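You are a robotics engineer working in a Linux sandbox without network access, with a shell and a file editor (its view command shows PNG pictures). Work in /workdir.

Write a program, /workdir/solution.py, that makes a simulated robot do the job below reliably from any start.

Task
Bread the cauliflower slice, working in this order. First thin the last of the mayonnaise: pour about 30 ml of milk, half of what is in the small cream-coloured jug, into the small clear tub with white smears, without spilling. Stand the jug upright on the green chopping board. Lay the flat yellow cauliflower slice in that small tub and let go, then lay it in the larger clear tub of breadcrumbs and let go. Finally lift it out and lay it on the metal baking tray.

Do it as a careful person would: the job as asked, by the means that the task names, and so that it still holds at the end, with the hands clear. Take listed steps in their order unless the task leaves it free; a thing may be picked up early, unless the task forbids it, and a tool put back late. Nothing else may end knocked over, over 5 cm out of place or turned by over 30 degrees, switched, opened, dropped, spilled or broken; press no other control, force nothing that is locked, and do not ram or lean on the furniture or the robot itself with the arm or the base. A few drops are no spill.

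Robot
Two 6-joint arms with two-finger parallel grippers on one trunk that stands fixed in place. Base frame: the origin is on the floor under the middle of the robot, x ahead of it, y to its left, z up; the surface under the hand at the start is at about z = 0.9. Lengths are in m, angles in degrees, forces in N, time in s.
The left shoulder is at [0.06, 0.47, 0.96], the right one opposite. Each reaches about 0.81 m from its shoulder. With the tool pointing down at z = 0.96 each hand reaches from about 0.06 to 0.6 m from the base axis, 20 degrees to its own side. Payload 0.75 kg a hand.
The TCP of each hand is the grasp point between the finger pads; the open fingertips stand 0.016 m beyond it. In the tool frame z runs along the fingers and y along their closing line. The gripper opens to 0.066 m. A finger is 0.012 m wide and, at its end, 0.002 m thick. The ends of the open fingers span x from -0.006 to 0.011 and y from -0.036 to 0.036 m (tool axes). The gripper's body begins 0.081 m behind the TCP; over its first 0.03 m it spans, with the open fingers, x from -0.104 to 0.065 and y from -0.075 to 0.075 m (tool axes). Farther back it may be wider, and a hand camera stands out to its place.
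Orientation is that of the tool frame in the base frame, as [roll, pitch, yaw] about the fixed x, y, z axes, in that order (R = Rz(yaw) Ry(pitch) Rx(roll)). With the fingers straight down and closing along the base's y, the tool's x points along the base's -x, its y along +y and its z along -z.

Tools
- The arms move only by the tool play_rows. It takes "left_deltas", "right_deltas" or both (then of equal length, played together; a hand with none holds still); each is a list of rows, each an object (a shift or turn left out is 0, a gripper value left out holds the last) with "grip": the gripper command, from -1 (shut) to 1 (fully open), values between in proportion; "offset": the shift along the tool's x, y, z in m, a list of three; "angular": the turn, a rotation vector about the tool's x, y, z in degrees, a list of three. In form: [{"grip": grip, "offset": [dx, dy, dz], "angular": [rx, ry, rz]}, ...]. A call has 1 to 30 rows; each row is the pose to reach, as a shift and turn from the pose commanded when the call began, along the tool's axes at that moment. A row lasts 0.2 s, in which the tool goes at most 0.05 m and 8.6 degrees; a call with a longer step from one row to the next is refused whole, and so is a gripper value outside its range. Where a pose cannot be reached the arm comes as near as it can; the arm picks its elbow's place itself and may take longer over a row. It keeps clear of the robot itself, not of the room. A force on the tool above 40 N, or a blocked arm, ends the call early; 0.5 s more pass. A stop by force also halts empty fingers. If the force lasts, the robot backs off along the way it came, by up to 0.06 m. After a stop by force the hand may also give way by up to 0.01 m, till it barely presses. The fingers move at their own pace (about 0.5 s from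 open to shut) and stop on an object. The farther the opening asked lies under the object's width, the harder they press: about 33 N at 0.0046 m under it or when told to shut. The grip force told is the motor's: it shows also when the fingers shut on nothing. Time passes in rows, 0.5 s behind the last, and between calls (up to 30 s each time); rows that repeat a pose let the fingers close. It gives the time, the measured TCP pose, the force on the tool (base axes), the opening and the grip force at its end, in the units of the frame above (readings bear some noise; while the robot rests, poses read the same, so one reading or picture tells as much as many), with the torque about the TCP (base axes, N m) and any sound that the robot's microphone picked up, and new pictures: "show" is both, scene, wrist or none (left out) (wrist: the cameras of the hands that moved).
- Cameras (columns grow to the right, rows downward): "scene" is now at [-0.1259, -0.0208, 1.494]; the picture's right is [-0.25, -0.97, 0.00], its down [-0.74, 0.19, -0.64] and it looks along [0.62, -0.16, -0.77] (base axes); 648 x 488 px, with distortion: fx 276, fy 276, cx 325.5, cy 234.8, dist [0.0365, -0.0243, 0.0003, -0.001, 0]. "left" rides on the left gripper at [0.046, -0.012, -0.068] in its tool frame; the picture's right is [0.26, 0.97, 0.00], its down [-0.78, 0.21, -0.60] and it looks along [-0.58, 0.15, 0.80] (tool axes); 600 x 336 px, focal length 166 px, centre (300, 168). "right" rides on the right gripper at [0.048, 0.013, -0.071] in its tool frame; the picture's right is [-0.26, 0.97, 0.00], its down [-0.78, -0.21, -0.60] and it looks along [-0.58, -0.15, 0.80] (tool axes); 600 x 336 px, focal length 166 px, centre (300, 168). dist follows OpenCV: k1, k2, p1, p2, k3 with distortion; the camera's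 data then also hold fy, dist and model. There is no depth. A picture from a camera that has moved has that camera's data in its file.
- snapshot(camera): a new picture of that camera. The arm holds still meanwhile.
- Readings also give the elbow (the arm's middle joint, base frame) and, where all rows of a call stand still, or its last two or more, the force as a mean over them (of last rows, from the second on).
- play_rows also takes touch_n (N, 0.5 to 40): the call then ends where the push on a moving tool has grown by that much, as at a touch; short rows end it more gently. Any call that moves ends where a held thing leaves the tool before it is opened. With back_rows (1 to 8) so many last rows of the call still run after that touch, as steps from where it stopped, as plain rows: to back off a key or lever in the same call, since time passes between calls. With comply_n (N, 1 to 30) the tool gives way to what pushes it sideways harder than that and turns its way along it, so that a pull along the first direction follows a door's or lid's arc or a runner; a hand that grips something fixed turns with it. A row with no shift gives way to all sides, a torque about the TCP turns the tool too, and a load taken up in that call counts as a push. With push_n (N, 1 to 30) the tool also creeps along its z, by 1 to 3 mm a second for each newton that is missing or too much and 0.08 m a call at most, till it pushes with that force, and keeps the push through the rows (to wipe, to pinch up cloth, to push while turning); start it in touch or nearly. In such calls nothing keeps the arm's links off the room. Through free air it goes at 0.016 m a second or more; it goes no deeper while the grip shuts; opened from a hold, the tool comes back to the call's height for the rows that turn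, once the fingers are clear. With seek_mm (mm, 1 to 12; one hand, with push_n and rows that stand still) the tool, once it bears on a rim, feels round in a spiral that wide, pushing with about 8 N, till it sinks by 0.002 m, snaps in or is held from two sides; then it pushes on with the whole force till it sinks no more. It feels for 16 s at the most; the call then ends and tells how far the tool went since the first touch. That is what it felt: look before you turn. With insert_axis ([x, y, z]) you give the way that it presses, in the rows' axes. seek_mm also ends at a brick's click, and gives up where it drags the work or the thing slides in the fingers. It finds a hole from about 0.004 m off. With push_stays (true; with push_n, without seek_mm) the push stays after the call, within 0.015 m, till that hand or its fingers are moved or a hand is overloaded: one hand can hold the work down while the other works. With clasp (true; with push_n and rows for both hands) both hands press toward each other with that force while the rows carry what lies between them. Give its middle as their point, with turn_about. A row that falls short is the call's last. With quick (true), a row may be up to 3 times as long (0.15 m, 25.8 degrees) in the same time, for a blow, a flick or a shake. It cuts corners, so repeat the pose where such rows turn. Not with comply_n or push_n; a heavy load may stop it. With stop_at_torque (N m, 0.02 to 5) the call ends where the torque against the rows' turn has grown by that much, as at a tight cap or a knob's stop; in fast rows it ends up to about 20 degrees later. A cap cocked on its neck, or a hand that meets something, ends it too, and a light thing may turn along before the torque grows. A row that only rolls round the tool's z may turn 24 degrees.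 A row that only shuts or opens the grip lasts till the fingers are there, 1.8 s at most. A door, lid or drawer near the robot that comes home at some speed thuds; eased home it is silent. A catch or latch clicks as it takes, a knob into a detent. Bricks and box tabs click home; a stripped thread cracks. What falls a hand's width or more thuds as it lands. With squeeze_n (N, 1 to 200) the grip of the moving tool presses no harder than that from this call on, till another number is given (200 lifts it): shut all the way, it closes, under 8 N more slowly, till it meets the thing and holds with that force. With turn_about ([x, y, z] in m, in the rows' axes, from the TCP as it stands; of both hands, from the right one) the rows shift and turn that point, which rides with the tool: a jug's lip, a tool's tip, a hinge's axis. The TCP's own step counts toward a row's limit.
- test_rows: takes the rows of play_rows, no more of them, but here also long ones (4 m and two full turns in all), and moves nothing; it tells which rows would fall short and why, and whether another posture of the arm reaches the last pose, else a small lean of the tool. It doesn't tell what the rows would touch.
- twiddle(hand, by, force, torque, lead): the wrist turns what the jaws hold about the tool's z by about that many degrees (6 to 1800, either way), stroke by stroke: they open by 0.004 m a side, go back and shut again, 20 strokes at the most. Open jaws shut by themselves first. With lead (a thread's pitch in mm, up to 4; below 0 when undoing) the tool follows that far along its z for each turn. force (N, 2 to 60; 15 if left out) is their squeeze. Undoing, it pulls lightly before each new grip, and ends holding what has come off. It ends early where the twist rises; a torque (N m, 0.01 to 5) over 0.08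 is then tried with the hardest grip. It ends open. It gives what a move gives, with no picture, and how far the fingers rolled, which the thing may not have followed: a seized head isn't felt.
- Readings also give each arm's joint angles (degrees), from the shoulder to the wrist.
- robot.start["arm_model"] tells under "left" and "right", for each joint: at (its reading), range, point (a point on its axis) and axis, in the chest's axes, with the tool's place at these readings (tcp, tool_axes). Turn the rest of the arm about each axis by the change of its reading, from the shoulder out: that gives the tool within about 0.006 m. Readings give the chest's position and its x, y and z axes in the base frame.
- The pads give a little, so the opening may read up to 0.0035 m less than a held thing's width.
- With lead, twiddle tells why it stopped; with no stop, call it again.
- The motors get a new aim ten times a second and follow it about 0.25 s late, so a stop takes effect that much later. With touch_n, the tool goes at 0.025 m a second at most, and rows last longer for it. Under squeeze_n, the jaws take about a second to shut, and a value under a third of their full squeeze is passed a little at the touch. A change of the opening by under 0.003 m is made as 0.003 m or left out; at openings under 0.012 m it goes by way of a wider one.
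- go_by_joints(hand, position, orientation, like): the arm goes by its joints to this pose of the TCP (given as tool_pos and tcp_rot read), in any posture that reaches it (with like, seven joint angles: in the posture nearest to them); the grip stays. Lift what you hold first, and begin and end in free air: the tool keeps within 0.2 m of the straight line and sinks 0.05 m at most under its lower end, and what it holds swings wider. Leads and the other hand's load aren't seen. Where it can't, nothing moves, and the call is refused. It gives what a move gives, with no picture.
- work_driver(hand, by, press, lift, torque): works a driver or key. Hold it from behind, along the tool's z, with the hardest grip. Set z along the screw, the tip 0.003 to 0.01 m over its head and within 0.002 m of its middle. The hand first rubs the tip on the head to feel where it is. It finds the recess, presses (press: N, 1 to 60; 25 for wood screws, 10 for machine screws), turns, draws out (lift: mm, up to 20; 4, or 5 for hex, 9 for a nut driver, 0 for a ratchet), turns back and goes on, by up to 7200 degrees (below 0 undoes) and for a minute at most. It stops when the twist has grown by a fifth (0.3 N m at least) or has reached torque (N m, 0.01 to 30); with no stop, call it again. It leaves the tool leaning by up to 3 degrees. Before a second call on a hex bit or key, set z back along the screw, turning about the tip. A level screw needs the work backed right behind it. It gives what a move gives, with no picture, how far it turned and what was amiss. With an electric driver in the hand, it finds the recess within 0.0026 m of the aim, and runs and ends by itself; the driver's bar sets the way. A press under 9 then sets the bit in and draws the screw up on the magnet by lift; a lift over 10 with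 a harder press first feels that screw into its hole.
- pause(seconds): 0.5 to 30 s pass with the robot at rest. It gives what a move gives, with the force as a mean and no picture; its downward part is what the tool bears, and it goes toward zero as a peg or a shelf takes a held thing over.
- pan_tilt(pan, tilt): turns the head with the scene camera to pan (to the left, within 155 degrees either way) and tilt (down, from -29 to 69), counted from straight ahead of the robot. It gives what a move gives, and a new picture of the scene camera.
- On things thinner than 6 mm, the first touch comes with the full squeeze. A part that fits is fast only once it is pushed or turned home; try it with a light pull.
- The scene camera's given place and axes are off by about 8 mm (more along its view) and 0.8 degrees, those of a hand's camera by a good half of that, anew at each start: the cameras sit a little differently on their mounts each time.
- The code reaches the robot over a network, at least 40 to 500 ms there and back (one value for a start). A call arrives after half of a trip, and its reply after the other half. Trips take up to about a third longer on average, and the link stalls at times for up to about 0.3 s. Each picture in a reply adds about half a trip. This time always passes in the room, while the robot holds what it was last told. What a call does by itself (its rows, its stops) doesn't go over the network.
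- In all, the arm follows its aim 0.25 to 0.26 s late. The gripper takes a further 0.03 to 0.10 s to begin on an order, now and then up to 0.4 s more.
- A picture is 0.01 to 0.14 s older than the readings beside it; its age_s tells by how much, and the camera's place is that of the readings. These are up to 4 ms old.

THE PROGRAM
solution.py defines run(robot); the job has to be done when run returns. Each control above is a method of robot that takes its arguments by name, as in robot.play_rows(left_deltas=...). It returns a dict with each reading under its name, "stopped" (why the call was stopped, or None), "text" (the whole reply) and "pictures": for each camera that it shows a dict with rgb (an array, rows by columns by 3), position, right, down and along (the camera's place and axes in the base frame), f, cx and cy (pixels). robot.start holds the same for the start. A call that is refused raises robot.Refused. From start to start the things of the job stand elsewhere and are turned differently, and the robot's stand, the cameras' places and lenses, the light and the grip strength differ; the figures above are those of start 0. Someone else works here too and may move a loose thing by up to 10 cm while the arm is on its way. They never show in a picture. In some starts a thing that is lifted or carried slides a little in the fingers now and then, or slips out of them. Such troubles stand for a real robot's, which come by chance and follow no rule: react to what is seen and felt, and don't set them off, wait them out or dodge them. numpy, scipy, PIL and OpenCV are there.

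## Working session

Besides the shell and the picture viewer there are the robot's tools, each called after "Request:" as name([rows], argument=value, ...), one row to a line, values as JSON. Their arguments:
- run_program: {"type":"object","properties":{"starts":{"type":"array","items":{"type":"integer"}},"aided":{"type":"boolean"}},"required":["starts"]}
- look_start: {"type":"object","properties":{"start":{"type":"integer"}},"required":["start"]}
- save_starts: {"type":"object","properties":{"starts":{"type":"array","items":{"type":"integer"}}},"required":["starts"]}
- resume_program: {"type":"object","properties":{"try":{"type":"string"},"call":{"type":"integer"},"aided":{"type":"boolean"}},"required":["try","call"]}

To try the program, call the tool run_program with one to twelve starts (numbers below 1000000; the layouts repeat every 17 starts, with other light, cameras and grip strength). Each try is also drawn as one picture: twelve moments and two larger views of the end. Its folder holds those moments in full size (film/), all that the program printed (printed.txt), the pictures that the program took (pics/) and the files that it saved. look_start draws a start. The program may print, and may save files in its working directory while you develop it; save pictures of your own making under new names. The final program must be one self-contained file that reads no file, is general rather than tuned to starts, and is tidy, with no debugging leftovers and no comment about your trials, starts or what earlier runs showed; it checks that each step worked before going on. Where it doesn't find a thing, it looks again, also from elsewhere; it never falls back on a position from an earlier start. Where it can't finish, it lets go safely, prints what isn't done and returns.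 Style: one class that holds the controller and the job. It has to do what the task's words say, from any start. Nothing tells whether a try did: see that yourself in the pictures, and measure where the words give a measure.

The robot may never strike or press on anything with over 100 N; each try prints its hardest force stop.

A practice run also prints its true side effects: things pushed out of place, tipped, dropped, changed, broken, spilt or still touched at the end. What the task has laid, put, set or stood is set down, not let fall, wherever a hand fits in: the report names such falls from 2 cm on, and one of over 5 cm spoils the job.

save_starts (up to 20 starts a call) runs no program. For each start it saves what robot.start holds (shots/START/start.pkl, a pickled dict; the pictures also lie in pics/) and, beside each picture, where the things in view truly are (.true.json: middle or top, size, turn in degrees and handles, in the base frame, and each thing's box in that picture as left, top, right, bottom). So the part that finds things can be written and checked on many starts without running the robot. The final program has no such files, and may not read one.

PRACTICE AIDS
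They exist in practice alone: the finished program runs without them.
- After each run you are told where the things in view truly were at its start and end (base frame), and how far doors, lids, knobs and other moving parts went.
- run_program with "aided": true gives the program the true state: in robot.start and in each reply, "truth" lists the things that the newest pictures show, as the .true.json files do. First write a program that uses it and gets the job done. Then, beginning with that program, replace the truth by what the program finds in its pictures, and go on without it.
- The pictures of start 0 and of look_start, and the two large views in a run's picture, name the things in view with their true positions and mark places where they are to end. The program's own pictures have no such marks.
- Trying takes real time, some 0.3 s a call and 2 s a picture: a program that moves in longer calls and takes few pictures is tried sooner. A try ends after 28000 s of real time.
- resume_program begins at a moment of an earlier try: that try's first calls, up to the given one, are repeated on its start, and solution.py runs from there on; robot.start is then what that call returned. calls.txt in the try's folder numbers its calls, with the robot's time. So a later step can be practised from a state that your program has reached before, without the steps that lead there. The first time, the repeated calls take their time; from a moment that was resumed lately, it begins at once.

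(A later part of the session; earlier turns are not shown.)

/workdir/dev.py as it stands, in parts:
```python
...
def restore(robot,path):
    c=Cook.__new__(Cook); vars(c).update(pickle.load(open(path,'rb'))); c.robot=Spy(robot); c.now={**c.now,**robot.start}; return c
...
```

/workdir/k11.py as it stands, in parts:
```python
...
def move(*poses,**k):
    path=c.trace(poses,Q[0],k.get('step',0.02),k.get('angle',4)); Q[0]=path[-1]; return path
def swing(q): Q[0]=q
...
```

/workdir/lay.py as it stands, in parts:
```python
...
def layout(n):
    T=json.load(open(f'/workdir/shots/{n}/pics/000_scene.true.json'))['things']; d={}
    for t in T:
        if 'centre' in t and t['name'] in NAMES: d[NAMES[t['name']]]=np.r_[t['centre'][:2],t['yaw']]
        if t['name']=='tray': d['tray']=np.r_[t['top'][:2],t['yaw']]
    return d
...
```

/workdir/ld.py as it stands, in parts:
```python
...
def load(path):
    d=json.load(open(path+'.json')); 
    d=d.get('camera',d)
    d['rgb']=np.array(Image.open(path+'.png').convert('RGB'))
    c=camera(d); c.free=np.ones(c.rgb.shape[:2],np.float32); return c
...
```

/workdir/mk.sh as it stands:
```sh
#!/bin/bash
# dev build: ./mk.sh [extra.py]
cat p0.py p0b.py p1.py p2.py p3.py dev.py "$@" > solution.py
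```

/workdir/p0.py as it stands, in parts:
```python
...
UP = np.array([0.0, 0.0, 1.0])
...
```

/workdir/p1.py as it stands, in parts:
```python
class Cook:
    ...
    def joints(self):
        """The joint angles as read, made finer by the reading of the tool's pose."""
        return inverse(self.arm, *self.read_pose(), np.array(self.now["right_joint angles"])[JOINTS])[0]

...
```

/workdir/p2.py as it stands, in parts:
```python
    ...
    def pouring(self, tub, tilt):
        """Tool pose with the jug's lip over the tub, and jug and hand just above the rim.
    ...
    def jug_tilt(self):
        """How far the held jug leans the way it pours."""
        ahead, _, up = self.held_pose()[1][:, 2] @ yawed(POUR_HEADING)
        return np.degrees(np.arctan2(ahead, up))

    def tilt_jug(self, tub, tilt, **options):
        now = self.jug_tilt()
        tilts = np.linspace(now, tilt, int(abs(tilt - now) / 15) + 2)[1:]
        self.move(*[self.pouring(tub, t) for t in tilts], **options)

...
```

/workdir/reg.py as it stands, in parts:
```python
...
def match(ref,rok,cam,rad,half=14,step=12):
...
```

```bash
cd /workdir && for s in 48 52 59 41; do echo == $s; grep -E "floor|first|end tilt|held \[|grip 0|flipped|stand|jug down|above|MISHAP|STOP" runs/029_start$s/log.txt | cut -c1-150 | awk '/floor/{printf "%s:%s ", $3,$4; next}{print}'; done
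```

```text
== 48
55.8 grip 0.0592 21.2
58.3 held [ 1.1  0.5 -0.8] [-1.2 -0.4  0. ] 0.81
63.5 flipped [ 52.  21.  86. -62.  31.  78.] [  33.   22.   82. -110.  -38.  100.] [  33.   23.   83. -110.  -37.  101.]
73.6 held [-2.7 -1.  -1.9] [-0.2 -2.6  0.2] 0.78
48.5:1.219 62.7:1.215 63.8:1.216 64.4:1.214 65.7:1.215 66.6:1.217 67.5:1.214 68.9:1.216 69.3:1.215 70.2:1.213 71.6:1.215 72.2:1.212 73.4:1.212 74.8:1.217 75.3:1.326 109.3 first drop 75.1 fill 60 last 81.9
76.4:1.346 76.8:1.32 77.3:1.288 78.8:1.349 79.4:1.549 80.9:1.793 82.1:1.857 130.3 end tilt 82.1
139.1 stand [ 0.368  0.182 57.017] 0.06
154.2 held [-2.5 -2.  -0.1] [ 0.4  9.  -1.3] 0.72
158.8 jug down [-2.7  0.6  0.7] [  59.   43.   61. -104.  -17.  105.]
187.1 above [1.6 0.5] 0.1
192.4 grip 0.0576 4.3
228.2 above [ 1.6 -0.4] 0.5
237.2 grip 0.0583 3.7
269.3 above [-1.1  0.9] 0.2
274.6 grip 0.0581 4.4
== 52
56.1 grip 0.0591 33.4
58.7 held [ 0.5 -0.  -0.8] [-0.2 -1.   0.4] 0.79
64.0 flipped [ 50.  16.  93. -71.  31.  85.] [  30.   18.   90. -111.  -36.   98.] [  30.   18.   90. -111.  -35.   98.]
74.6 held [0.6 0.1 0.3] [-0.   0.3 -0. ] 0.73
49.7:1.273 62.6:1.273 63.4:1.271 64.9:1.272 66.1:1.274 66.8:1.272 67.7:1.271 68.8:1.269 69.5:1.271 71.1:1.271 71.9:1.269 72.6:1.267 73.6:1.267 74.5:1.269 75.6:1.279 76.8:1.428 112.8 first drop 76.2 fill 55 last 83.2
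77.5:1.41 78.5:1.382 80.0:1.367 80.1:1.621 81.4:1.734 83.0:2.008 131.2 end tilt 82.9
141.1 stand [ 0.395  0.17  54.067] 0.08
156.6 held [-3.  -1.1 -3. ] [-0.7 -3.  -0.4] 0.75
161.5 jug down [-1.9  1.   0.5] [  59.   46.   51. -151.  -25.  148.]
188.6 above [ 2.5 -0.1] -0.0
193.7 grip 0.0584 4.0
224.3 above [ 1.1 -0.9] 0.6
229.7 grip 0.0568 3.7
262.0 above [ 1.5 -1. ] 0.1
267.1 grip 0.0589 3.9
272.0 STOP stopped in row 6 (right hand): the held thing left the tool; the commanded pose is now the measured one [1.3, -0.8, 2.7] 0.0338 [-15. -26. 
272.0 MISHAP the slice is not in the fingers
284.9 above [-0.8 -0.8] -1.1
290.1 grip 0.0568 5.4
== 59
57.1 grip 0.0586 23.8
59.6 held [-0.   0.4 -0.7] [-0.8 -1.   0.5] 0.82
64.8 flipped [ 46.  23.  81. -67.  32.  79.] [  28.   25.   78. -118.  -36.  107.] [  28.   26.   78. -118.  -36.  106.]
75.1 held [ 0.5 -0.   0.3] [ 0.5 -0.3  0.2] 0.7
49.4:1.244 62.4:1.241 63.9:1.242 64.6:1.241 65.7:1.241 66.6:1.24 67.6:1.239 68.9:1.241 69.9:1.24 70.8:1.239 72.0:1.239 73.2:1.24 73.7:1.239 74.8:1.239 75.9:1.249 76.5:1.349 111.0 first drop 76.2 fill 55 last 83.2
77.4:1.333 78.1:1.312 79.0:1.33 80.0:1.447 80.5:1.699 82.0:1.697 83.7:1.777 131.8 end tilt 83.6
140.8 stand [ 0.391  0.183 55.954] 0.087
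155.3 held [-0.4 -0.2 -0.3] [ 0.2 -1.   0.3] 0.8
160.2 jug down [-1.3  0.4  1.7] [  60.   47.   49. -149.  -24.  145.]
186.9 above [ 1.7 -0.8] 0.4
191.9 grip 0.0576 5.0
222.3 above [ 3.5 -1.1] -1.5
227.7 grip 0.0576 5.3
260.5 above [-2.5  1. ] 0.6
265.8 grip 0.0586 3.8
== 41
57.9 grip 0.0592 32.7
60.5 held [ 0.9  0.3 -0.4] [ 0.3 -0.4  0.4] 0.76
66.1 flipped [ 43.  16.  92. -70.  29.  84.] [  23.   18.   89. -108.  -38.   96.] [  22.   18.   89. -109.  -38.   95.]
77.5 held [0.2 0.2 0. ] [ 0.3  0.3 -0.1] 0.67
49.9:1.214 62.7:1.212 63.4:1.211 64.5:1.213 65.6:1.211 66.7:1.21 67.7:1.211 68.8:1.21 69.9:1.211 70.9:1.21 71.5:1.208 72.8:1.21 74.1:1.209 74.8:1.211 75.4:1.274 118.1 first drop 75.1 fill 60 last 81.9
76.2:1.347 77.4:1.343 78.1:1.274 79.6:1.339 79.8:1.68 81.1:1.607 82.3:1.734 140.8 end tilt 82.1
150.0 stand [ 0.328  0.2   69.76 ] 0.057
170.7 held [ 0.5  0.3 -1. ] [0. 4. 0.] 0.7
176.2 jug down [-2.   1.1  0.5] [  64.   42.   62. -113.  -17.  109.]
205.9 above [ 2.1 -0.6] 0.0
211.7 grip 0.056 4.7
245.7 above [ 1.7 -1.4] 0.5
251.1 grip 0.057 4.5
291.6 above [-2.4 -0.4] 0.3
297.2 grip 0.0581 3.7
```

```bash
cd /workdir && cat crop.py; P=runs/029_start43/pics; python crop.py v/a.png 4 3 330,140,470,260 $P/041_scene.png $P/067_scene.png $P/069_scene.png $P/071_scene.png $P/073_scene.png $P/075_scene.png $P/077_scene.png $P/079_scene.png $P/081_scene.png $P/083_scene.png $P/089_scene.png $P/104_scene.png
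```

```text
import sys
from PIL import Image, ImageDraw
out=sys.argv[1]; cols=int(sys.argv[2]); sc=float(sys.argv[3]); box=tuple(map(int,sys.argv[4].split(','))); fs=sys.argv[5:]
ims=[Image.open(f).convert('RGB').crop(box) for f in fs]
w=int(ims[0].width*sc); h=int(ims[0].height*sc)
W=Image.new('RGB',(w*cols,h*((len(ims)+cols-1)//cols)))
for k,(i,f) in enumerate(zip(ims,fs)):
    i=i.resize((w,h),Image.BICUBIC); ImageDraw.Draw(i).text((3,3),f.split('/')[-1],fill=(255,0,255))
    W.paste(i,((k%cols)*w,(k//cols)*h))
W.save(out)
```

View /workdir/v/a.png

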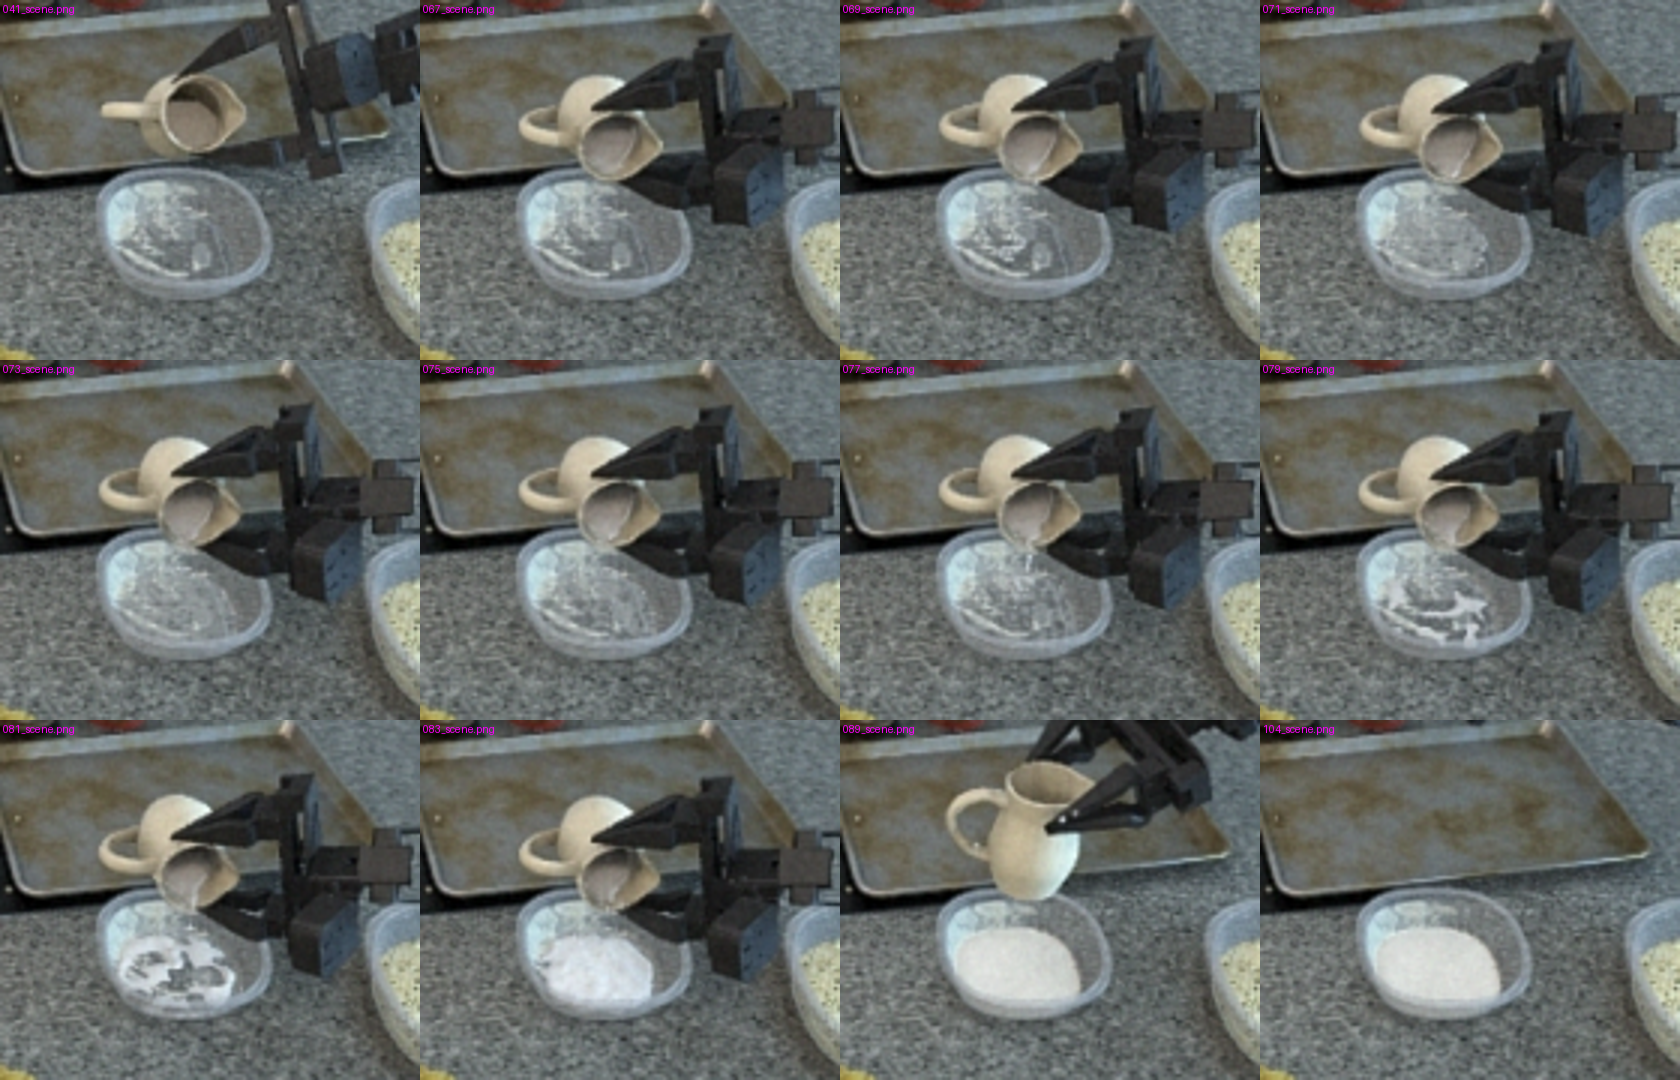

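```bash
cd /workdir && sed -n '22,29p' runs/029_start43/calls.txt | cut -c1-100; ls runs/029_start43; for s in 48 52 59 41; do grep -A1 "STEP 2" runs/029_start$s/log.txt | tr '\n' ' '; grep flipped runs/029_start$s/log.txt | cut -c1-20; done
cat > x15.py <<'EOF'

import glob
def run(robot):
    # measuring experiment: empty the held jug onto the counter; the spill report tells the volume
    best=None
    for path in glob.glob('/workdir/runs/029_start*/state2.pkl'):
        st=pickle.load(open(path,'rb'))
        d=np.linalg.norm(np.subtract(st['now']['left_tool_pos'],robot.start['left_tool_pos']))+np.linalg.norm(np.subtract(st['now']['chest position'],robot.start['chest position']))
        if best is None or d<best[0]: best=(d,path)
    print(best)
    c=restore(robot,best[1])
    c.aim=c.joints(); c.swing(c.joints())
    tub=c.places['small tub']+[0.0,0.17,0]
    p,R=c.pouring(tub,0)
    c.move((p+0.01*UP,R),step=0.012,angle=3)
    c.tilt_jug(tub,60,angle=3)
    for t in range(66,125,6):
        try:
            c.tilt_jug(tub,t,angle=1.0)
        except RuntimeError as e:
            print(t,e); break
    robot.pause(seconds=6)
    print(c.jug_tilt(),c.joints())
EOF
./mk.sh x15.py
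```

```text
22 55.2 s play_rows
23 57.1 s play_rows
24 59.8 s play_rows
25 60.2 s snapshot
26 61.8 s play_rows
27 65.7 s play_rows
28 66.0 s snapshot
29 71.4 s play_rows
calls.txt
film
film.png
log.txt
pics
printed.txt
solution.py
state0.pkl
state1.pkl
state2.pkl
state3.pkl
state4.pkl
state5.pkl
139.1 ==== STEP 2    calls 81 63.5 flipped [ 52.  
141.1 ==== STEP 2    calls 82 64.0 flipped [ 50.  
140.8 ==== STEP 2    calls 84 64.8 flipped [ 46.  
150.0 ==== STEP 2    calls 81 66.1 flipped [ 43.  
```

```bash
cd /workdir && grep -h "restore(" x*.py | head; for s in 48 52 59 41; do t=$(grep flipped runs/029_start$s/log.txt | cut -d' ' -f1); grep " $t s" runs/029_start$s/calls.txt; t=$(grep "STEP 2" runs/029_start$s/log.txt | cut -d' ' -f1); grep " $t s" runs/029_start$s/calls.txt; done
```

```text
def restore(robot,path):
    c=restore(robot,best[1])
    c=restore(robot,'/workdir/runs/005_start0/state.pkl'); h='right'
    c=restore(robot,'/workdir/runs/010_start0/state.pkl'); h='right'; c.note=lambda *w: None
    c=restore(robot,'/workdir/runs/010_start0/state.pkl'); h='right'; note=c.note
    c=restore(robot,'/workdir/runs/019_start47/state3.pkl')
27 63.5 s play_rows
79 139.1 s play_rows
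28 64.0 s play_rows
80 141.1 s play_rows
28 64.8 s play_rows
82 140.8 s play_rows
27 66.1 s play_rows
79 150.0 s play_rows
```

Request:
resume_program(try="029_start43", call=27, aided=true)

```text
start 43: the program ran to its end; ended at 105 s after 14 calls; force stops 0; side effects: milk jug tipped; spilled 60 ml or g; milk jug is still touched; something was spilt; picture: runs/030_start43/film.png
truly, at the start (base frame, m): milk jug middle [0.518, -0.14, 0.95], turned 0.0 degrees; mayonnaise tub middle [0.424, -0.279, 0.92], turned 173.0 degrees; chopping board top [0.488, 0.159, 0.907], turned 2.0 degrees; narrow cauliflower slice middle [0.283, -0.084, 0.908], turned -25.0 degrees; mayo tub top [0.424, -0.279, 0.904], turned 173.0 degrees; crumb tub top [0.332, -0.525, 0.904], turned 173.0 degrees; tray top [0.67, -0.35, 0.904], turned -90.0 degrees; crumb tub middle [0.332, -0.525, 0.926], turned 173.0 degrees; top right drawer unit drawer middle [0.459, -0.5, 0.781], slid to 0.0 (shut 0.0, open 0.475); baking tray middle [0.67, -0.35, 0.909], turned -90.0 degrees; chopping board middle [0.488, 0.159, 0.903], turned 2.0 degrees
truly, at the end (base frame, m): milk jug middle [0.458, -0.096, 1.091], turned 84.0 degrees; mayonnaise tub middle [0.424, -0.279, 0.92], turned 173.0 degrees; chopping board top [0.488, 0.159, 0.907], turned 2.0 degrees; narrow cauliflower slice middle [0.283, -0.084, 0.908], turned -25.0 degrees; mayo tub top [0.424, -0.279, 0.904], turned 173.0 degrees; crumb tub top [0.332, -0.525, 0.904], turned 173.0 degrees; tray top [0.67, -0.35, 0.904], turned -90.0 degrees; herb jar lid middle [0.73, -0.05, 1.028], turned -90.0 degrees; chopping board middle [0.488, 0.159, 0.903], turned 2.0 degrees; herb jar middle [0.73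, -0.05, 0.967], turned -90.0 degrees; baking tray middle [0.67, -0.35, 0.909], turned -90.0 degrees; kitchen scale tare button middle [0.534, 0.755, 0.919], slid to -0.0 (shut 0.0, open 0.002); topping canister lid middle [0.827, -0.021, 1.011], turned -70.0 degrees; grated topping canister middle [0.827, -0.021, 0.956], turned -70.0 degrees; crumb tub middle [0.332, -0.525, 0.926], turned 173.0 degrees
truly, parts that move: top right drawer unit drawer slides from 0 (shut) to 475 (open) mm: 0 at the start, 0 to 0 on the way, 0 at the end; kitchen scale tare button slides from 0 (shut) to 2 (open) mm: -0 at the start, -0 to -0 on the way, -0 at the end
(np.float64(0.00024494897427829084), '/workdir/runs/029_start43/state2.pkl')
119.53649985137054 [  39.66447138    4.69863527  123.21879233  -23.43820651  -38.31668037 -107.97244118]
```

Request:
resume_program(try="029_start43", call=77, aided=true)

```text
start 43: the program ran to its end; ended at 191 s after 14 calls; force stops 0; side effects: milk jug tipped; spilled 29 ml or g; milk jug is still touched; something was spilt; picture: runs/031_start43/film.png
truly, at the start (base frame, m): milk jug middle [0.518, -0.14, 0.95], turned 0.0 degrees; mayonnaise tub middle [0.424, -0.279, 0.92], turned 173.0 degrees; chopping board top [0.488, 0.159, 0.907], turned 2.0 degrees; narrow cauliflower slice middle [0.283, -0.084, 0.908], turned -25.0 degrees; mayo tub top [0.424, -0.279, 0.904], turned 173.0 degrees; crumb tub top [0.332, -0.525, 0.904], turned 173.0 degrees; tray top [0.67, -0.35, 0.904], turned -90.0 degrees; crumb tub middle [0.332, -0.525, 0.926], turned 173.0 degrees; top right drawer unit drawer middle [0.459, -0.5, 0.781], slid to 0.0 (shut 0.0, open 0.475); baking tray middle [0.67, -0.35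, 0.909], turned -90.0 degrees; chopping board middle [0.488, 0.159, 0.903], turned 2.0 degrees
truly, at the end (base frame, m): milk jug middle [0.458, -0.103, 1.094], turned 82.0 degrees; mayonnaise tub middle [0.424, -0.279, 0.92], turned 173.0 degrees; chopping board top [0.488, 0.159, 0.907], turned 2.0 degrees; narrow cauliflower slice middle [0.283, -0.084, 0.908], turned -25.0 degrees; mayo tub top [0.424, -0.279, 0.904], turned 173.0 degrees; crumb tub top [0.332, -0.525, 0.904], turned 173.0 degrees; tray top [0.67, -0.35, 0.904], turned -90.0 degrees; herb jar lid middle [0.73, -0.05, 1.028], turned -90.0 degrees; chopping board middle [0.488, 0.159, 0.903], turned 2.0 degrees; herb jar middle [0.73, -0.05, 0.967], turned -90.0 degrees; baking tray middle [0.67, -0.35, 0.909], turned -90.0 degrees; kitchen scale tare button middle [0.534, 0.755, 0.919], slid to -0.0 (shut 0.0, open 0.002); topping canister lid middle [0.827, -0.021, 1.011], turned -70.0 degrees; grated topping canister middle [0.827, -0.021, 0.956], turned -70.0 degrees; crumb tub middle [0.332, -0.525, 0.926], turned 173.0 degrees
truly, parts that move: top right drawer unit drawer slides from 0 (shut) to 475 (open) mm: 0 at the start, 0 to 0 on the way, 0 at the end; kitchen scale tare button slides from 0 (shut) to 2 (open) mm: -0 at the start, -0 to -0 on the way, -0 at the end; second right drawer unit drawer slides from 0 (shut) to 475 (open) mm: 0 at the start, 0 to 0 on the way, 0 at the end
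(np.float64(0.0001414213562374902), '/workdir/runs/029_start43/state2.pkl')
119.61888417605017 [  39.54387541    4.63449532  123.34475065  -23.68977149  -38.60160881 -107.79438639]
```

Request:
resume_program(try="029_start52", call=28, aided=true)

```text
start 52: the program ran to its end; ended at 101 s after 14 calls; force stops 0; side effects: milk jug tipped; spilled 60 ml or g; milk jug is still touched; something was spilt; picture: runs/032_start52/film.png
truly, at the start (base frame, m): milk jug middle [0.518, -0.09, 0.95], turned 0.0 degrees; mayonnaise tub middle [0.388, -0.246, 0.92], turned -84.0 degrees; chopping board top [0.404, 0.243, 0.907], turned -79.0 degrees; narrow cauliflower slice middle [0.386, -0.063, 0.908], turned -120.0 degrees; mayo tub top [0.388, -0.246, 0.904], turned -84.0 degrees; crumb tub top [0.362, -0.522, 0.904], turned -123.0 degrees; tray top [0.67, -0.3, 0.904], turned -90.0 degrees; crumb tub middle [0.362, -0.522, 0.926], turned -123.0 degrees; chopping board middle [0.404, 0.243, 0.903], turned -79.0 degrees; baking tray middle [0.67, -0.3, 0.909], turned -90.0 degrees; top right drawer unit drawer middle [0.459, -0.45, 0.781], slid to 0.0 (shut 0.0, open 0.475)
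truly, at the end (base frame, m): milk jug middle [0.426, -0.07, 1.091], turned 81.0 degrees; mayonnaise tub middle [0.388, -0.246, 0.92], turned -84.0 degrees; chopping board top [0.404, 0.243, 0.907], turned -79.0 degrees; narrow cauliflower slice middle [0.386, -0.063, 0.908], turned -120.0 degrees; mayo tub top [0.388, -0.246, 0.904], turned -84.0 degrees; crumb tub top [0.362, -0.522, 0.904], turned -123.0 degrees; tray top [0.67, -0.3, 0.904], turned -90.0 degrees; herb jar lid middle [0.73, 0.0, 1.028], turned -90.0 degrees; chopping board middle [0.404, 0.243, 0.903], turned -79.0 degrees; herb jar middle [0.73, 0.0, 0.967], turned -90.0 degrees; baking tray middle [0.67, -0.3, 0.909], turned -90.0 degrees; kitchen scale tare button middle [0.534, 0.805, 0.919], slid to -0.0 (shut 0.0, open 0.002)
truly, parts that move: top right drawer unit drawer slides from 0 (shut) to 475 (open) mm: 0 at the start, 0 to 0 on the way, 0 at the end; kitchen scale tare button slides from 0 (shut) to 2 (open) mm: -0 at the start, -0 to -0 on the way, -0 at the end
(np.float64(0.0006708203932499375), '/workdir/runs/029_start52/state2.pkl')
119.19091107304921 [  47.97336759    4.42007566  123.99644424   -8.09580862  -36.99933152 -114.81985105]
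```

Request:
resume_program(try="029_start52", call=80, aided=true)

```text
start 52: the program ran to its end; ended at 179 s after 14 calls; force stops 0; side effects: milk jug tipped; spilled 25 ml or g; milk jug is still touched; something was spilt; picture: runs/033_start52/film.png
truly, at the start (base frame, m): milk jug middle [0.518, -0.09, 0.95], turned 0.0 degrees; mayonnaise tub middle [0.388, -0.246, 0.92], turned -84.0 degrees; chopping board top [0.404, 0.243, 0.907], turned -79.0 degrees; narrow cauliflower slice middle [0.386, -0.063, 0.908], turned -120.0 degrees; mayo tub top [0.388, -0.246, 0.904], turned -84.0 degrees; crumb tub top [0.362, -0.522, 0.904], turned -123.0 degrees; tray top [0.67, -0.3, 0.904], turned -90.0 degrees; crumb tub middle [0.362, -0.522, 0.926], turned -123.0 degrees; chopping board middle [0.404, 0.243, 0.903], turned -79.0 degrees; baking tray middle [0.67, -0.3, 0.909], turned -90.0 degrees; top right drawer unit drawer middle [0.459, -0.45, 0.781], slid to 0.0 (shut 0.0, open 0.475)
truly, at the end (base frame, m): milk jug middle [0.424, -0.073, 1.093], turned 78.0 degrees; mayonnaise tub middle [0.388, -0.246, 0.92], turned -84.0 degrees; chopping board top [0.404, 0.243, 0.907], turned -79.0 degrees; narrow cauliflower slice middle [0.386, -0.063, 0.908], turned -120.0 degrees; mayo tub top [0.388, -0.246, 0.904], turned -84.0 degrees; crumb tub top [0.362, -0.522, 0.904], turned -123.0 degrees; tray top [0.67, -0.3, 0.904], turned -90.0 degrees; herb jar lid middle [0.73, 0.0, 1.028], turned -90.0 degrees; chopping board middle [0.404, 0.243, 0.903], turned -79.0 degrees; herb jar middle [0.73, 0.0, 0.967], turned -90.0 degrees; baking tray middle [0.67, -0.3, 0.909], turned -90.0 degrees; kitchen scale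 tare button middle [0.534, 0.805, 0.919], slid to -0.0 (shut 0.0, open 0.002)
truly, parts that move: top right drawer unit drawer slides from 0 (shut) to 475 (open) mm: 0 at the start, 0 to 0 on the way, 0 at the end; kitchen scale tare button slides from 0 (shut) to 2 (open) mm: -0 at the start, -0 to -0 on the way, -0 at the end; second right drawer unit drawer slides from 0 (shut) to 475 (open) mm: 0 at the start, 0 to 0 on the way, 0 at the end
(np.float64(0.00014142135623729392), '/workdir/runs/029_start52/state2.pkl')
119.23142142066409 [  48.02922578    4.39488563  123.93033296   -8.56214948  -37.19697571 -114.34360658]
```

```bash
cd /workdir && for s in 52 59 48 41; do echo == $s; grep -E "floor|TRUE milk|end tilt" runs/029_start$s/log.txt | awk '/TRUE/{t=$(NF-2); next} /floor/{printf "%s(true %s):%s  ", $3,t,$4} /end tilt/{print "END", $4, t}' | cut -c190-; done
```

```text
== 52
71.1(true 70):1.271  71.9(true 71):1.269  72.6(true 72):1.267  73.6(true 73):1.267  74.5(true 74):1.269  75.6(true 75):1.279  76.8(true 76):1.428  77.5(true 77):1.41  78.5(true 78):1.382  80.0(true 79):1.367  80.1(true 79):1.621  81.4(true 81):1.734  83.0(true 82):2.008  END 82.9 82
== 59
.8(true 71):1.239  72.0(true 72):1.239  73.2(true 73):1.24  73.7(true 73):1.239  74.8(true 75):1.239  75.9(true 76):1.249  76.5(true 76):1.349  77.4(true 77):1.333  78.1(true 78):1.312  79.0(true 79):1.33  80.0(true 80):1.447  80.5(true 80):1.699  82.0(true 82):1.697  83.7(true 83):1.777  END 83.6 83
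== 48
70.2(true 71):1.213  71.6(true 72):1.215  72.2(true 73):1.212  73.4(true 74):1.212  74.8(true 75):1.217  75.3(true 76):1.326  76.4(true 77):1.346  76.8(true 77):1.32  77.3(true 78):1.288  78.8(true 79):1.349  79.4(true 80):1.549  80.9(true 81):1.793  82.1(true 83):1.857  END 82.1 83
== 41
.9(true 71):1.21  71.5(true 71):1.208  72.8(true 73):1.21  74.1(true 74):1.209  74.8(true 75):1.211  75.4(true 75):1.274  76.2(true 76):1.347  77.4(true 77):1.343  78.1(true 78):1.274  79.6(true 80):1.339  79.8(true 80):1.68  81.1(true 81):1.607  82.3(true 82):1.734  END 82.1 82
```

Request:
resume_program(try="029_start59", call=28, aided=true)

```text
start 59: the program ran to its end; ended at 102 s after 14 calls; force stops 0; side effects: milk jug tipped; spilled 60 ml or g; milk jug is still touched; something was spilt; picture: runs/034_start59/film.png
truly, at the start (base frame, m): milk jug middle [0.568, -0.09, 0.95], turned 0.0 degrees; mayonnaise tub middle [0.496, -0.221, 0.92], turned -180.0 degrees; chopping board top [0.438, 0.248, 0.907], turned -155.0 degrees; narrow cauliflower slice middle [0.33, -0.052, 0.908], turned -93.0 degrees; mayo tub top [0.496, -0.221, 0.904], turned -180.0 degrees; crumb tub top [0.402, -0.524, 0.904], turned -94.0 degrees; tray top [0.72, -0.3, 0.904], turned -90.0 degrees; crumb tub middle [0.402, -0.524, 0.926], turned -94.0 degrees; chopping board middle [0.438, 0.248, 0.903], turned -155.0 degrees
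truly, at the end (base frame, m): milk jug middle [0.531, -0.039, 1.093], turned 84.0 degrees; mayonnaise tub middle [0.496, -0.221, 0.92], turned -180.0 degrees; chopping board top [0.438, 0.248, 0.907], turned -155.0 degrees; narrow cauliflower slice middle [0.33, -0.052, 0.908], turned -93.0 degrees; mayo tub top [0.496, -0.221, 0.904], turned -180.0 degrees; crumb tub top [0.402, -0.524, 0.904], turned -94.0 degrees; tray top [0.72, -0.3, 0.904], turned -90.0 degrees; herb jar lid middle [0.78, 0.0, 1.028], turned -90.0 degrees; herb jar middle [0.78, 0.0, 0.967], turned -90.0 degrees; chopping board middle [0.438, 0.248, 0.903], turned -155.0 degrees; baking tray middle [0.72, -0.3, 0.909], turned -90.0 degrees; topping canister lid middle [0.877, 0.028, 1.011], turned -70.0 degrees; grated topping canister middle [0.877, 0.028, 0.956], turned -70.0 degrees; kitchen scale tare button middle [0.584, 0.805, 0.919], slid to -0.0 (shut 0.0, open 0.002)
truly, parts that move: kitchen scale tare button slides from 0 (shut) to 2 (open) mm: -0 at the start, -0 to -0 on the way, -0 at the end; top right drawer unit drawer slides from 0 (shut) to 475 (open) mm: 0 at the start, 0 to 0 on the way, 0 at the end
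(np.float64(0.0008366600265340564), '/workdir/runs/029_start59/state2.pkl')
119.40530900187197 [ 40.12724845  19.92034079 100.95946197 -26.64742162 -31.48616579 -98.31692139]
```

Request:
resume_program(try="029_start59", call=82, aided=true)

```text
start 59: the program ran to its end; ended at 180 s after 14 calls; force stops 0; side effects: milk jug tipped; spilled 29 ml or g; milk jug is still touched; something was spilt; picture: runs/035_start59/film.png
truly, at the start (base frame, m): milk jug middle [0.568, -0.09, 0.95], turned 0.0 degrees; mayonnaise tub middle [0.496, -0.221, 0.92], turned -180.0 degrees; chopping board top [0.438, 0.248, 0.907], turned -155.0 degrees; narrow cauliflower slice middle [0.33, -0.052, 0.908], turned -93.0 degrees; mayo tub top [0.496, -0.221, 0.904], turned -180.0 degrees; crumb tub top [0.402, -0.524, 0.904], turned -94.0 degrees; tray top [0.72, -0.3, 0.904], turned -90.0 degrees; crumb tub middle [0.402, -0.524, 0.926], turned -94.0 degrees; chopping board middle [0.438, 0.248, 0.903], turned -155.0 degrees
truly, at the end (base frame, m): milk jug middle [0.533, -0.041, 1.093], turned 84.0 degrees; mayonnaise tub middle [0.496, -0.221, 0.92], turned -180.0 degrees; chopping board top [0.438, 0.248, 0.907], turned -155.0 degrees; narrow cauliflower slice middle [0.33, -0.052, 0.908], turned -93.0 degrees; mayo tub top [0.496, -0.221, 0.904], turned -180.0 degrees; crumb tub top [0.402, -0.524, 0.904], turned -94.0 degrees; tray top [0.72, -0.3, 0.904], turned -90.0 degrees; herb jar lid middle [0.78, 0.0, 1.028], turned -90.0 degrees; herb jar middle [0.78, 0.0, 0.967], turned -90.0 degrees; chopping board middle [0.438, 0.248, 0.903], turned -155.0 degrees; baking tray middle [0.72, -0.3, 0.909], turned -90.0 degrees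; topping canister lid middle [0.877, 0.028, 1.011], turned -70.0 degrees; grated topping canister middle [0.877, 0.028, 0.956], turned -70.0 degrees; kitchen scale tare button middle [0.584, 0.805, 0.919], slid to -0.0 (shut 0.0, open 0.002)
truly, parts that move: top right drawer unit drawer slides from 0 (shut) to 475 (open) mm: 0 at the start, 0 to 0 on the way, 0 at the end; second right drawer unit drawer slides from 0 (shut) to 475 (open) mm: 0 at the start, 0 to 0 on the way, 0 at the end; kitchen scale tare button slides from 0 (shut) to 2 (open) mm: -0 at the start, -0 to -0 on the way, -0 at the end
(np.float64(9.999999999998899e-05), '/workdir/runs/029_start59/state2.pkl')
119.7495974095123 [ 40.09604357  20.06704095 101.0611812  -25.67723664 -31.7316377  -99.48347844]
```

Request:
resume_program(try="029_start48", call=27, aided=true)

```text
start 48: the program ran to its end; ended at 99 s after 14 calls; force stops 0; side effects: milk jug tipped; spilled 60 ml or g; milk jug is still touched; something was spilt; picture: runs/036_start48/film.png
truly, at the start (base frame, m): milk jug middle [0.518, -0.04, 0.95], turned 0.0 degrees; mayonnaise tub middle [0.42, -0.17, 0.92], turned -90.0 degrees; chopping board top [0.464, 0.231, 0.907], turned 8.0 degrees; narrow cauliflower slice middle [0.311, -0.012, 0.908], turned -153.0 degrees; mayo tub top [0.42, -0.17, 0.904], turned -90.0 degrees; crumb tub top [0.35, -0.386, 0.904], turned -74.0 degrees; tray top [0.67, -0.25, 0.904], turned -90.0 degrees; crumb tub middle [0.35, -0.386, 0.926], turned -74.0 degrees; chopping board middle [0.464, 0.231, 0.903], turned 8.0 degrees; baking tray middle [0.67, -0.25, 0.909], turned -90.0 degrees; top right drawer unit drawer middle [0.459, -0.4, 0.781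], slid to 0.0 (shut 0.0, open 0.475)
truly, at the end (base frame, m): milk jug middle [0.462, 0.013, 1.085], turned 84.0 degrees; mayonnaise tub middle [0.42, -0.17, 0.92], turned -90.0 degrees; chopping board top [0.464, 0.231, 0.907], turned 8.0 degrees; narrow cauliflower slice middle [0.311, -0.012, 0.908], turned -153.0 degrees; crumb tub top [0.35, -0.386, 0.904], turned -74.0 degrees; tray top [0.67, -0.25, 0.904], turned -90.0 degrees; chopping board middle [0.464, 0.231, 0.903], turned 8.0 degrees; herb jar lid middle [0.73, 0.05, 1.028], turned -90.0 degrees; herb jar middle [0.73, 0.05, 0.967], turned -90.0 degrees; baking tray middle [0.67, -0.25, 0.909], turned -90.0 degrees; topping canister lid middle [0.827, 0.078, 1.011], turned -70.0 degrees; crumb tub middle [0.35, -0.386, 0.926], turned -74.0 degrees; grated topping canister middle [0.827, 0.078, 0.956], turned -70.0 degrees
truly, parts that move: top right drawer unit drawer slides from 0 (shut) to 475 (open) mm: 0 at the start, 0 to 0 on the way, 0 at the end; kitchen scale tare button slides from 0 (shut) to 2 (open) mm: -0 at the start, -0 to -0 on the way, -0 at the end
(np.float64(0.0005916079783098965), '/workdir/runs/029_start48/state2.pkl')
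119.15281026899888 [  52.23033502   16.45260026  107.24889155    9.57511657  -35.86721302 -126.81652141]
```

Request:
resume_program(try="029_start48", call=79, aided=true)

```text
start 48: the program ran to its end; ended at 177 s after 14 calls; force stops 0; side effects: milk jug tipped; spilled 28 ml or g; milk jug is still touched; something was spilt; picture: runs/037_start48/film.png
truly, at the start (base frame, m): milk jug middle [0.518, -0.04, 0.95], turned 0.0 degrees; mayonnaise tub middle [0.42, -0.17, 0.92], turned -90.0 degrees; chopping board top [0.464, 0.231, 0.907], turned 8.0 degrees; narrow cauliflower slice middle [0.311, -0.012, 0.908], turned -153.0 degrees; mayo tub top [0.42, -0.17, 0.904], turned -90.0 degrees; crumb tub top [0.35, -0.386, 0.904], turned -74.0 degrees; tray top [0.67, -0.25, 0.904], turned -90.0 degrees; crumb tub middle [0.35, -0.386, 0.926], turned -74.0 degrees; chopping board middle [0.464, 0.231, 0.903], turned 8.0 degrees; baking tray middle [0.67, -0.25, 0.909], turned -90.0 degrees; top right drawer unit drawer middle [0.459, -0.4, 0.781], slid to 0.0 (shut 0.0, open 0.475)
truly, at the end (base frame, m): milk jug middle [0.46, 0.008, 1.091], turned 81.0 degrees; mayonnaise tub middle [0.42, -0.17, 0.92], turned -90.0 degrees; chopping board top [0.464, 0.231, 0.907], turned 8.0 degrees; narrow cauliflower slice middle [0.311, -0.012, 0.908], turned -153.0 degrees; crumb tub top [0.35, -0.386, 0.904], turned -74.0 degrees; tray top [0.67, -0.25, 0.904], turned -90.0 degrees; chopping board middle [0.464, 0.231, 0.903], turned 8.0 degrees; herb jar lid middle [0.73, 0.05, 1.028], turned -90.0 degrees; herb jar middle [0.73, 0.05, 0.967], turned -90.0 degrees; baking tray middle [0.67, -0.25, 0.909], turned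 -90.0 degrees; topping canister lid middle [0.827, 0.078, 1.011], turned -70.0 degrees; crumb tub middle [0.35, -0.386, 0.926], turned -74.0 degrees; grated topping canister middle [0.827, 0.078, 0.956], turned -70.0 degrees
truly, parts that move: top right drawer unit drawer slides from 0 (shut) to 475 (open) mm: 0 at the start, 0 to 0 on the way, 0 at the end; second right drawer unit drawer slides from 0 (shut) to 475 (open) mm: 0 at the start, 0 to 0 on the way, 0 at the end
(np.float64(0.00024494897427833616), '/workdir/runs/029_start48/state2.pkl')
119.12603282456361 [  52.38962878   16.00371642  107.65566873   10.09328554  -35.9588832  -127.15177918]
```

```bash
cd /workdir; cat > t31.py <<'EOF'
import glob,re,numpy as np
for f in sorted(glob.glob('runs/0*/log.txt')):
    L=open(f).read().split('\n')
    last={}; step=-1; held=False; t=''
    out=[]
    for l in L:
        m=re.match(r'\s+TRUE (.*?) \[(.*?)\] (\S+) (\S+)',l)
        if 'STEP' in l: step=l.split()[-1]
        if l and l[0].isdigit(): t=l.split()[0]
        if m:
            n=m.group(1); p=np.array(eval(m.group(2))); y=float(m.group(3))
            if n in last and np.linalg.norm(p[:2]-last[n][0][:2])>0.015 and abs(p[2]-last[n][0][2])<0.003 and p[2]<0.952 and (p[2]<0.93 or n=='milk jug'):
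                out.append((step,t,n,last[n][0][:2].tolist(),p[:2].tolist(),last[n][1],y))
            last[n]=(p,y)
    if any('STEP' in l for l in L): print(f.split('/')[1],out)
EOF
python t31.py; cat lay.py; python - <<'EOF'
import sys; sys.path.insert(0,'/workdir')
from lay import layout
import numpy as np
for n in range(17):
    L=layout(n); 
    print(n,{k:np.round(v,2).tolist() if not isinstance(v,dict) else v for k,v in L.items()})
EOF
```

```text
018_start38 []
019_start40 []
019_start42 []
019_start44 []
019_start47 []
019_start49 []
019_start54 []
021_start39 []
021_start41 []
021_start43 []
021_start44 []
021_start45 []
021_start46 [('3', '207.1', 'narrow cauliflower slice', [0.338, -0.126], [0.412, -0.137], -91.0, -88.0)]
021_start48 [('3', '199.1', 'narrow cauliflower slice', [0.311, -0.012], [0.401, -0.029], -153.0, -148.0)]
021_start50 []
021_start51 []
021_start52 []
021_start53 []
021_start59 [('3', '186.8', 'narrow cauliflower slice', [0.33, -0.052], [0.389, 0.026], -93.0, -85.0)]
024_start41 []
024_start43 []
024_start48 []
024_start52 []
024_start54 []
025_start41 []
025_start43 []
025_start47 []
025_start48 []
025_start52 []
025_start59 []
026_start48 [('1', '102.5', 'milk jug', [0.504, -0.046], [0.503, -0.028], -59.0, -61.0)]
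026_start54 []
026_start59 []
027_start43 [('1', '74.8', 'milk jug', [0.499, -0.156], [0.518, -0.188], -78.0, -5.0)]
027_start52 []
028_start41 []
028_start43 []
028_start48 []
028_start52 []
028_start59 []
029_start41 []
029_start43 []
029_start48 []
029_start52 []
029_start59 []
import json,numpy as np
NAMES={'milk jug':'jug','mayonnaise tub':'tub','narrow cauliflower slice':'slice','crumb tub':'crumbs','chopping board':'board'}
def layout(n):
    T=json.load(open(f'/workdir/shots/{n}/pics/000_scene.true.json'))['things']; d={}
    for t in T:
        if 'centre' in t and t['name'] in NAMES: d[NAMES[t['name']]]=np.r_[t['centre'][:2],t['yaw']]
        if t['name']=='tray': d['tray']=np.r_[t['top'][:2],t['yaw']]
    return d
if __name__=='__main__':
    for n in range(17):
        d=layout(n); print(n,' '.join(f"{k} {v[0]:.3f},{v[1]:.3f},{v[2]:.0f} |" for k,v in sorted(d.items())))
0 {'jug': [0.52, -0.04, 0.0], 'tub': [0.42, -0.17, -90.0], 'slice': [0.3, -0.01, 67.0], 'tray': [0.67, -0.25, -90.0], 'crumbs': [0.34, -0.48, -87.0], 'board': [0.39, 0.21, 16.0]}
1 {'jug': [0.52, -0.09, 0.0], 'tub': [0.39, -0.25, -84.0], 'slice': [0.39, -0.06, -120.0], 'tray': [0.67, -0.3, -90.0], 'crumbs': [0.36, -0.52, -123.0], 'board': [0.4, 0.24, -79.0]}
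2 {'jug': [0.52, -0.14, 0.0], 'tub': [0.42, -0.27, -90.0], 'slice': [0.35, -0.04, -116.0], 'tray': [0.67, -0.35, -90.0], 'crumbs': [0.32, -0.53, 1.0], 'board': [0.42, 0.22, -140.0]}
3 {'jug': [0.52, -0.04, 0.0], 'tub': [0.3, -0.18, 111.0], 'slice': [0.28, 0.0, -2.0], 'tray': [0.67, -0.25, -90.0], 'board': [0.35, 0.29, 178.0], 'crumbs': [0.35, -0.41, -88.0]}
4 {'jug': [0.52, -0.04, 0.0], 'tub': [0.42, -0.17, -90.0], 'slice': [0.36, 0.0, 146.0], 'tray': [0.67, -0.25, -90.0], 'crumbs': [0.34, -0.41, 80.0], 'board': [0.4, 0.27, 33.0]}
5 {'jug': [0.57, -0.14, 0.0], 'tub': [0.42, -0.28, 177.0], 'slice': [0.34, -0.11, -108.0], 'tray': [0.72, -0.35, -90.0], 'crumbs': [0.38, -0.53, -1.0], 'board': [0.4, 0.2, 82.0]}
6 {'jug': [0.52, -0.19, 0.0], 'tub': [0.35, -0.3, 177.0], 'slice': [0.27, -0.12, -70.0], 'tray': [0.67, -0.4, -90.0], 'crumbs': [0.36, -0.55, -121.0], 'board': [0.4, 0.15, 65.0]}
7 {'jug': [0.57, -0.14, 0.0], 'tub': [0.38, -0.29, 179.0], 'slice': [0.36, -0.1, 66.0], 'tray': [0.72, -0.35, -90.0], 'crumbs': [0.38, -0.52, 9.0], 'board': [0.44, 0.23, 162.0]}
8 {'jug': [0.57, -0.09, 0.0], 'tub': [0.5, -0.22, -180.0], 'slice': [0.33, -0.05, -93.0], 'tray': [0.72, -0.3, -90.0], 'crumbs': [0.4, -0.52, -94.0], 'board': [0.44, 0.25, -155.0]}
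9 {'jug': [0.52, -0.14, 0.0], 'tub': [0.42, -0.28, 173.0], 'slice': [0.28, -0.08, -25.0], 'tray': [0.67, -0.35, -90.0], 'crumbs': [0.33, -0.52, 173.0]}
10 {'jug': [0.52, -0.09, 0.0], 'tub': [0.31, -0.23, 95.0], 'slice': [0.34, -0.04, 127.0], 'tray': [0.67, -0.3, -90.0], 'crumbs': [0.33, -0.49, 114.0], 'board': [0.47, 0.17, 6.0]}
11 {'jug': [0.52, -0.04, 0.0], 'tub': [0.42, -0.17, -90.0], 'slice': [0.38, -0.04, -171.0], 'tray': [0.67, -0.25, -90.0], 'crumbs': [0.33, -0.42, -2.0], 'board': [0.38, 0.27, 10.0]}
12 {'jug': [0.52, -0.14, 0.0], 'tub': [0.42, -0.28, -179.0], 'slice': [0.34, -0.13, -91.0], 'tray': [0.67, -0.35, -90.0], 'board': [0.36, 0.18, 154.0], 'crumbs': [0.32, -0.57, 92.0]}
13 {'jug': [0.52, -0.04, 0.0], 'tub': [0.4, -0.18, -4.0], 'slice': [0.39, -0.01, -106.0], 'tray': [0.67, -0.25, -90.0], 'board': [0.36, 0.31, -176.0], 'crumbs': [0.34, -0.43, 54.0]}
14 {'jug': [0.52, -0.04, 0.0], 'tub': [0.42, -0.17, -90.0], 'slice': [0.31, -0.01, -153.0], 'tray': [0.67, -0.25, -90.0], 'crumbs': [0.35, -0.39, -74.0], 'board': [0.46, 0.23, 8.0]}
15 {'jug': [0.52, -0.04, 0.0], 'tub': [0.42, -0.18, 171.0], 'slice': [0.28, 0.02, 148.0], 'tray': [0.67, -0.25, -90.0], 'board': [0.37, 0.32, -164.0], 'crumbs': [0.37, -0.47, 91.0]}
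16 {'jug': [0.52, -0.09, 0.0], 'tub': [0.38, -0.24, -10.0], 'slice': [0.39, -0.06, -74.0], 'tray': [0.67, -0.3, -90.0], 'board': [0.4, 0.25, 99.0], 'crumbs': [0.35, -0.57, -91.0]}
```

```bash
cd /workdir && cat k11.py ld.py ed.py
```

```text
from ld import *
from lay import layout
np.set_printoptions(suppress=True,linewidth=200,precision=3)
c=Cook.__new__(Cook); vars(c).update(pickle.load(open('runs/021_start43/state1.pkl','rb'))); c.error=c.error*0
Q=[LOOKOUTS[2]]; c.joints=lambda:Q[0]
def move(*poses,**k):
    path=c.trace(poses,Q[0],k.get('step',0.02),k.get('angle',4)); Q[0]=path[-1]; return path
def swing(q): Q[0]=q
def follow(path,free): Q[0]=path[-1]; print('flip',path[0].round()[3:],path[-1].round()[3:],end=' ')
c.move=move; c.swing=swing; c.follow=follow; c.look=lambda learn=0:None; c.scene=lambda:None; c.rise=lambda:None; c.bend_wrist_down=lambda:None
for n,yaw in [(n,0) for n in (0,1,3,5,6,8,10,14,15)]+[(0,y) for y in (20,45,70,100,120,135,160)]:
  try:
    L=layout(n); jug=np.r_[L['jug'][:2]-[0.02,0],yaw]; c.places={'slice':L['slice']}; c.find=lambda n:jug; c.see=lambda *a:jug
    jug4=c.look_at_jug(); az=c.way_to_neck(jug4); print(n,yaw,'az',az,'view',Q[0].round(),end=' ')
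    p,R=c.neck_grip(jug4,az); pa=move((p - 0.12 * R[:, 2] + 0.05 * UP, tool_axes(az, 42)),(p-0.12*R[:,2],R),(p,R)); print('grip',Q[0].round(),np.abs(pa[:,4]).min().round(),end=' '); c.take('jug',*standing(jug))
    move((p+0.07*UP,R)); c.bend_wrist_left()
    pa=move(*[c.pouring(L['tub'],t) for t in (0,15,30,45,60,75,92,60,45,30,15,0)])
    place,above=c.jug_stand(L['board']); pa=move(above,c.holding(*standing(place,BOARD.z))); print('board',Q[0].round(),round(-outside(BOARD,L['board'],place),3))
  except Exception as e: print('FAIL',repr(e))
import json,numpy as np
from PIL import Image
exec(open('/workdir/p0.py').read()+open('/workdir/p0b.py').read()); exec(open('/workdir/x0.py').read())
from lay import layout
def load(path):
    d=json.load(open(path+'.json')); 
    d=d.get('camera',d)
    d['rgb']=np.array(Image.open(path+'.png').convert('RGB'))
    c=camera(d); c.free=np.ones(c.rgb.shape[:2],np.float32); return c
import pickle
exec(open('/workdir/p1.py').read()+open('/workdir/p2.py').read()+open('/workdir/p3.py').read()); Cook.note=lambda s,*w:None
def offline(n=0):
    return Cook(Record(start=pickle.load(open(f'/workdir/shots/{n}/start.pkl','rb'))))
def sub(f,a,b):
    s=open(f).read(); assert s.count(a)==1,(f,a,s.count(a)); open(f,'w').write(s.replace(a,b))
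def between(f,a,b,new):
    s=open(f).read(); assert s.count(a)==1 and s.count(b)>=1,(f,a,b); i=s.index(a); j=s.index(b,i); open(f,'w').write(s[:i]+new+s[j:])
```

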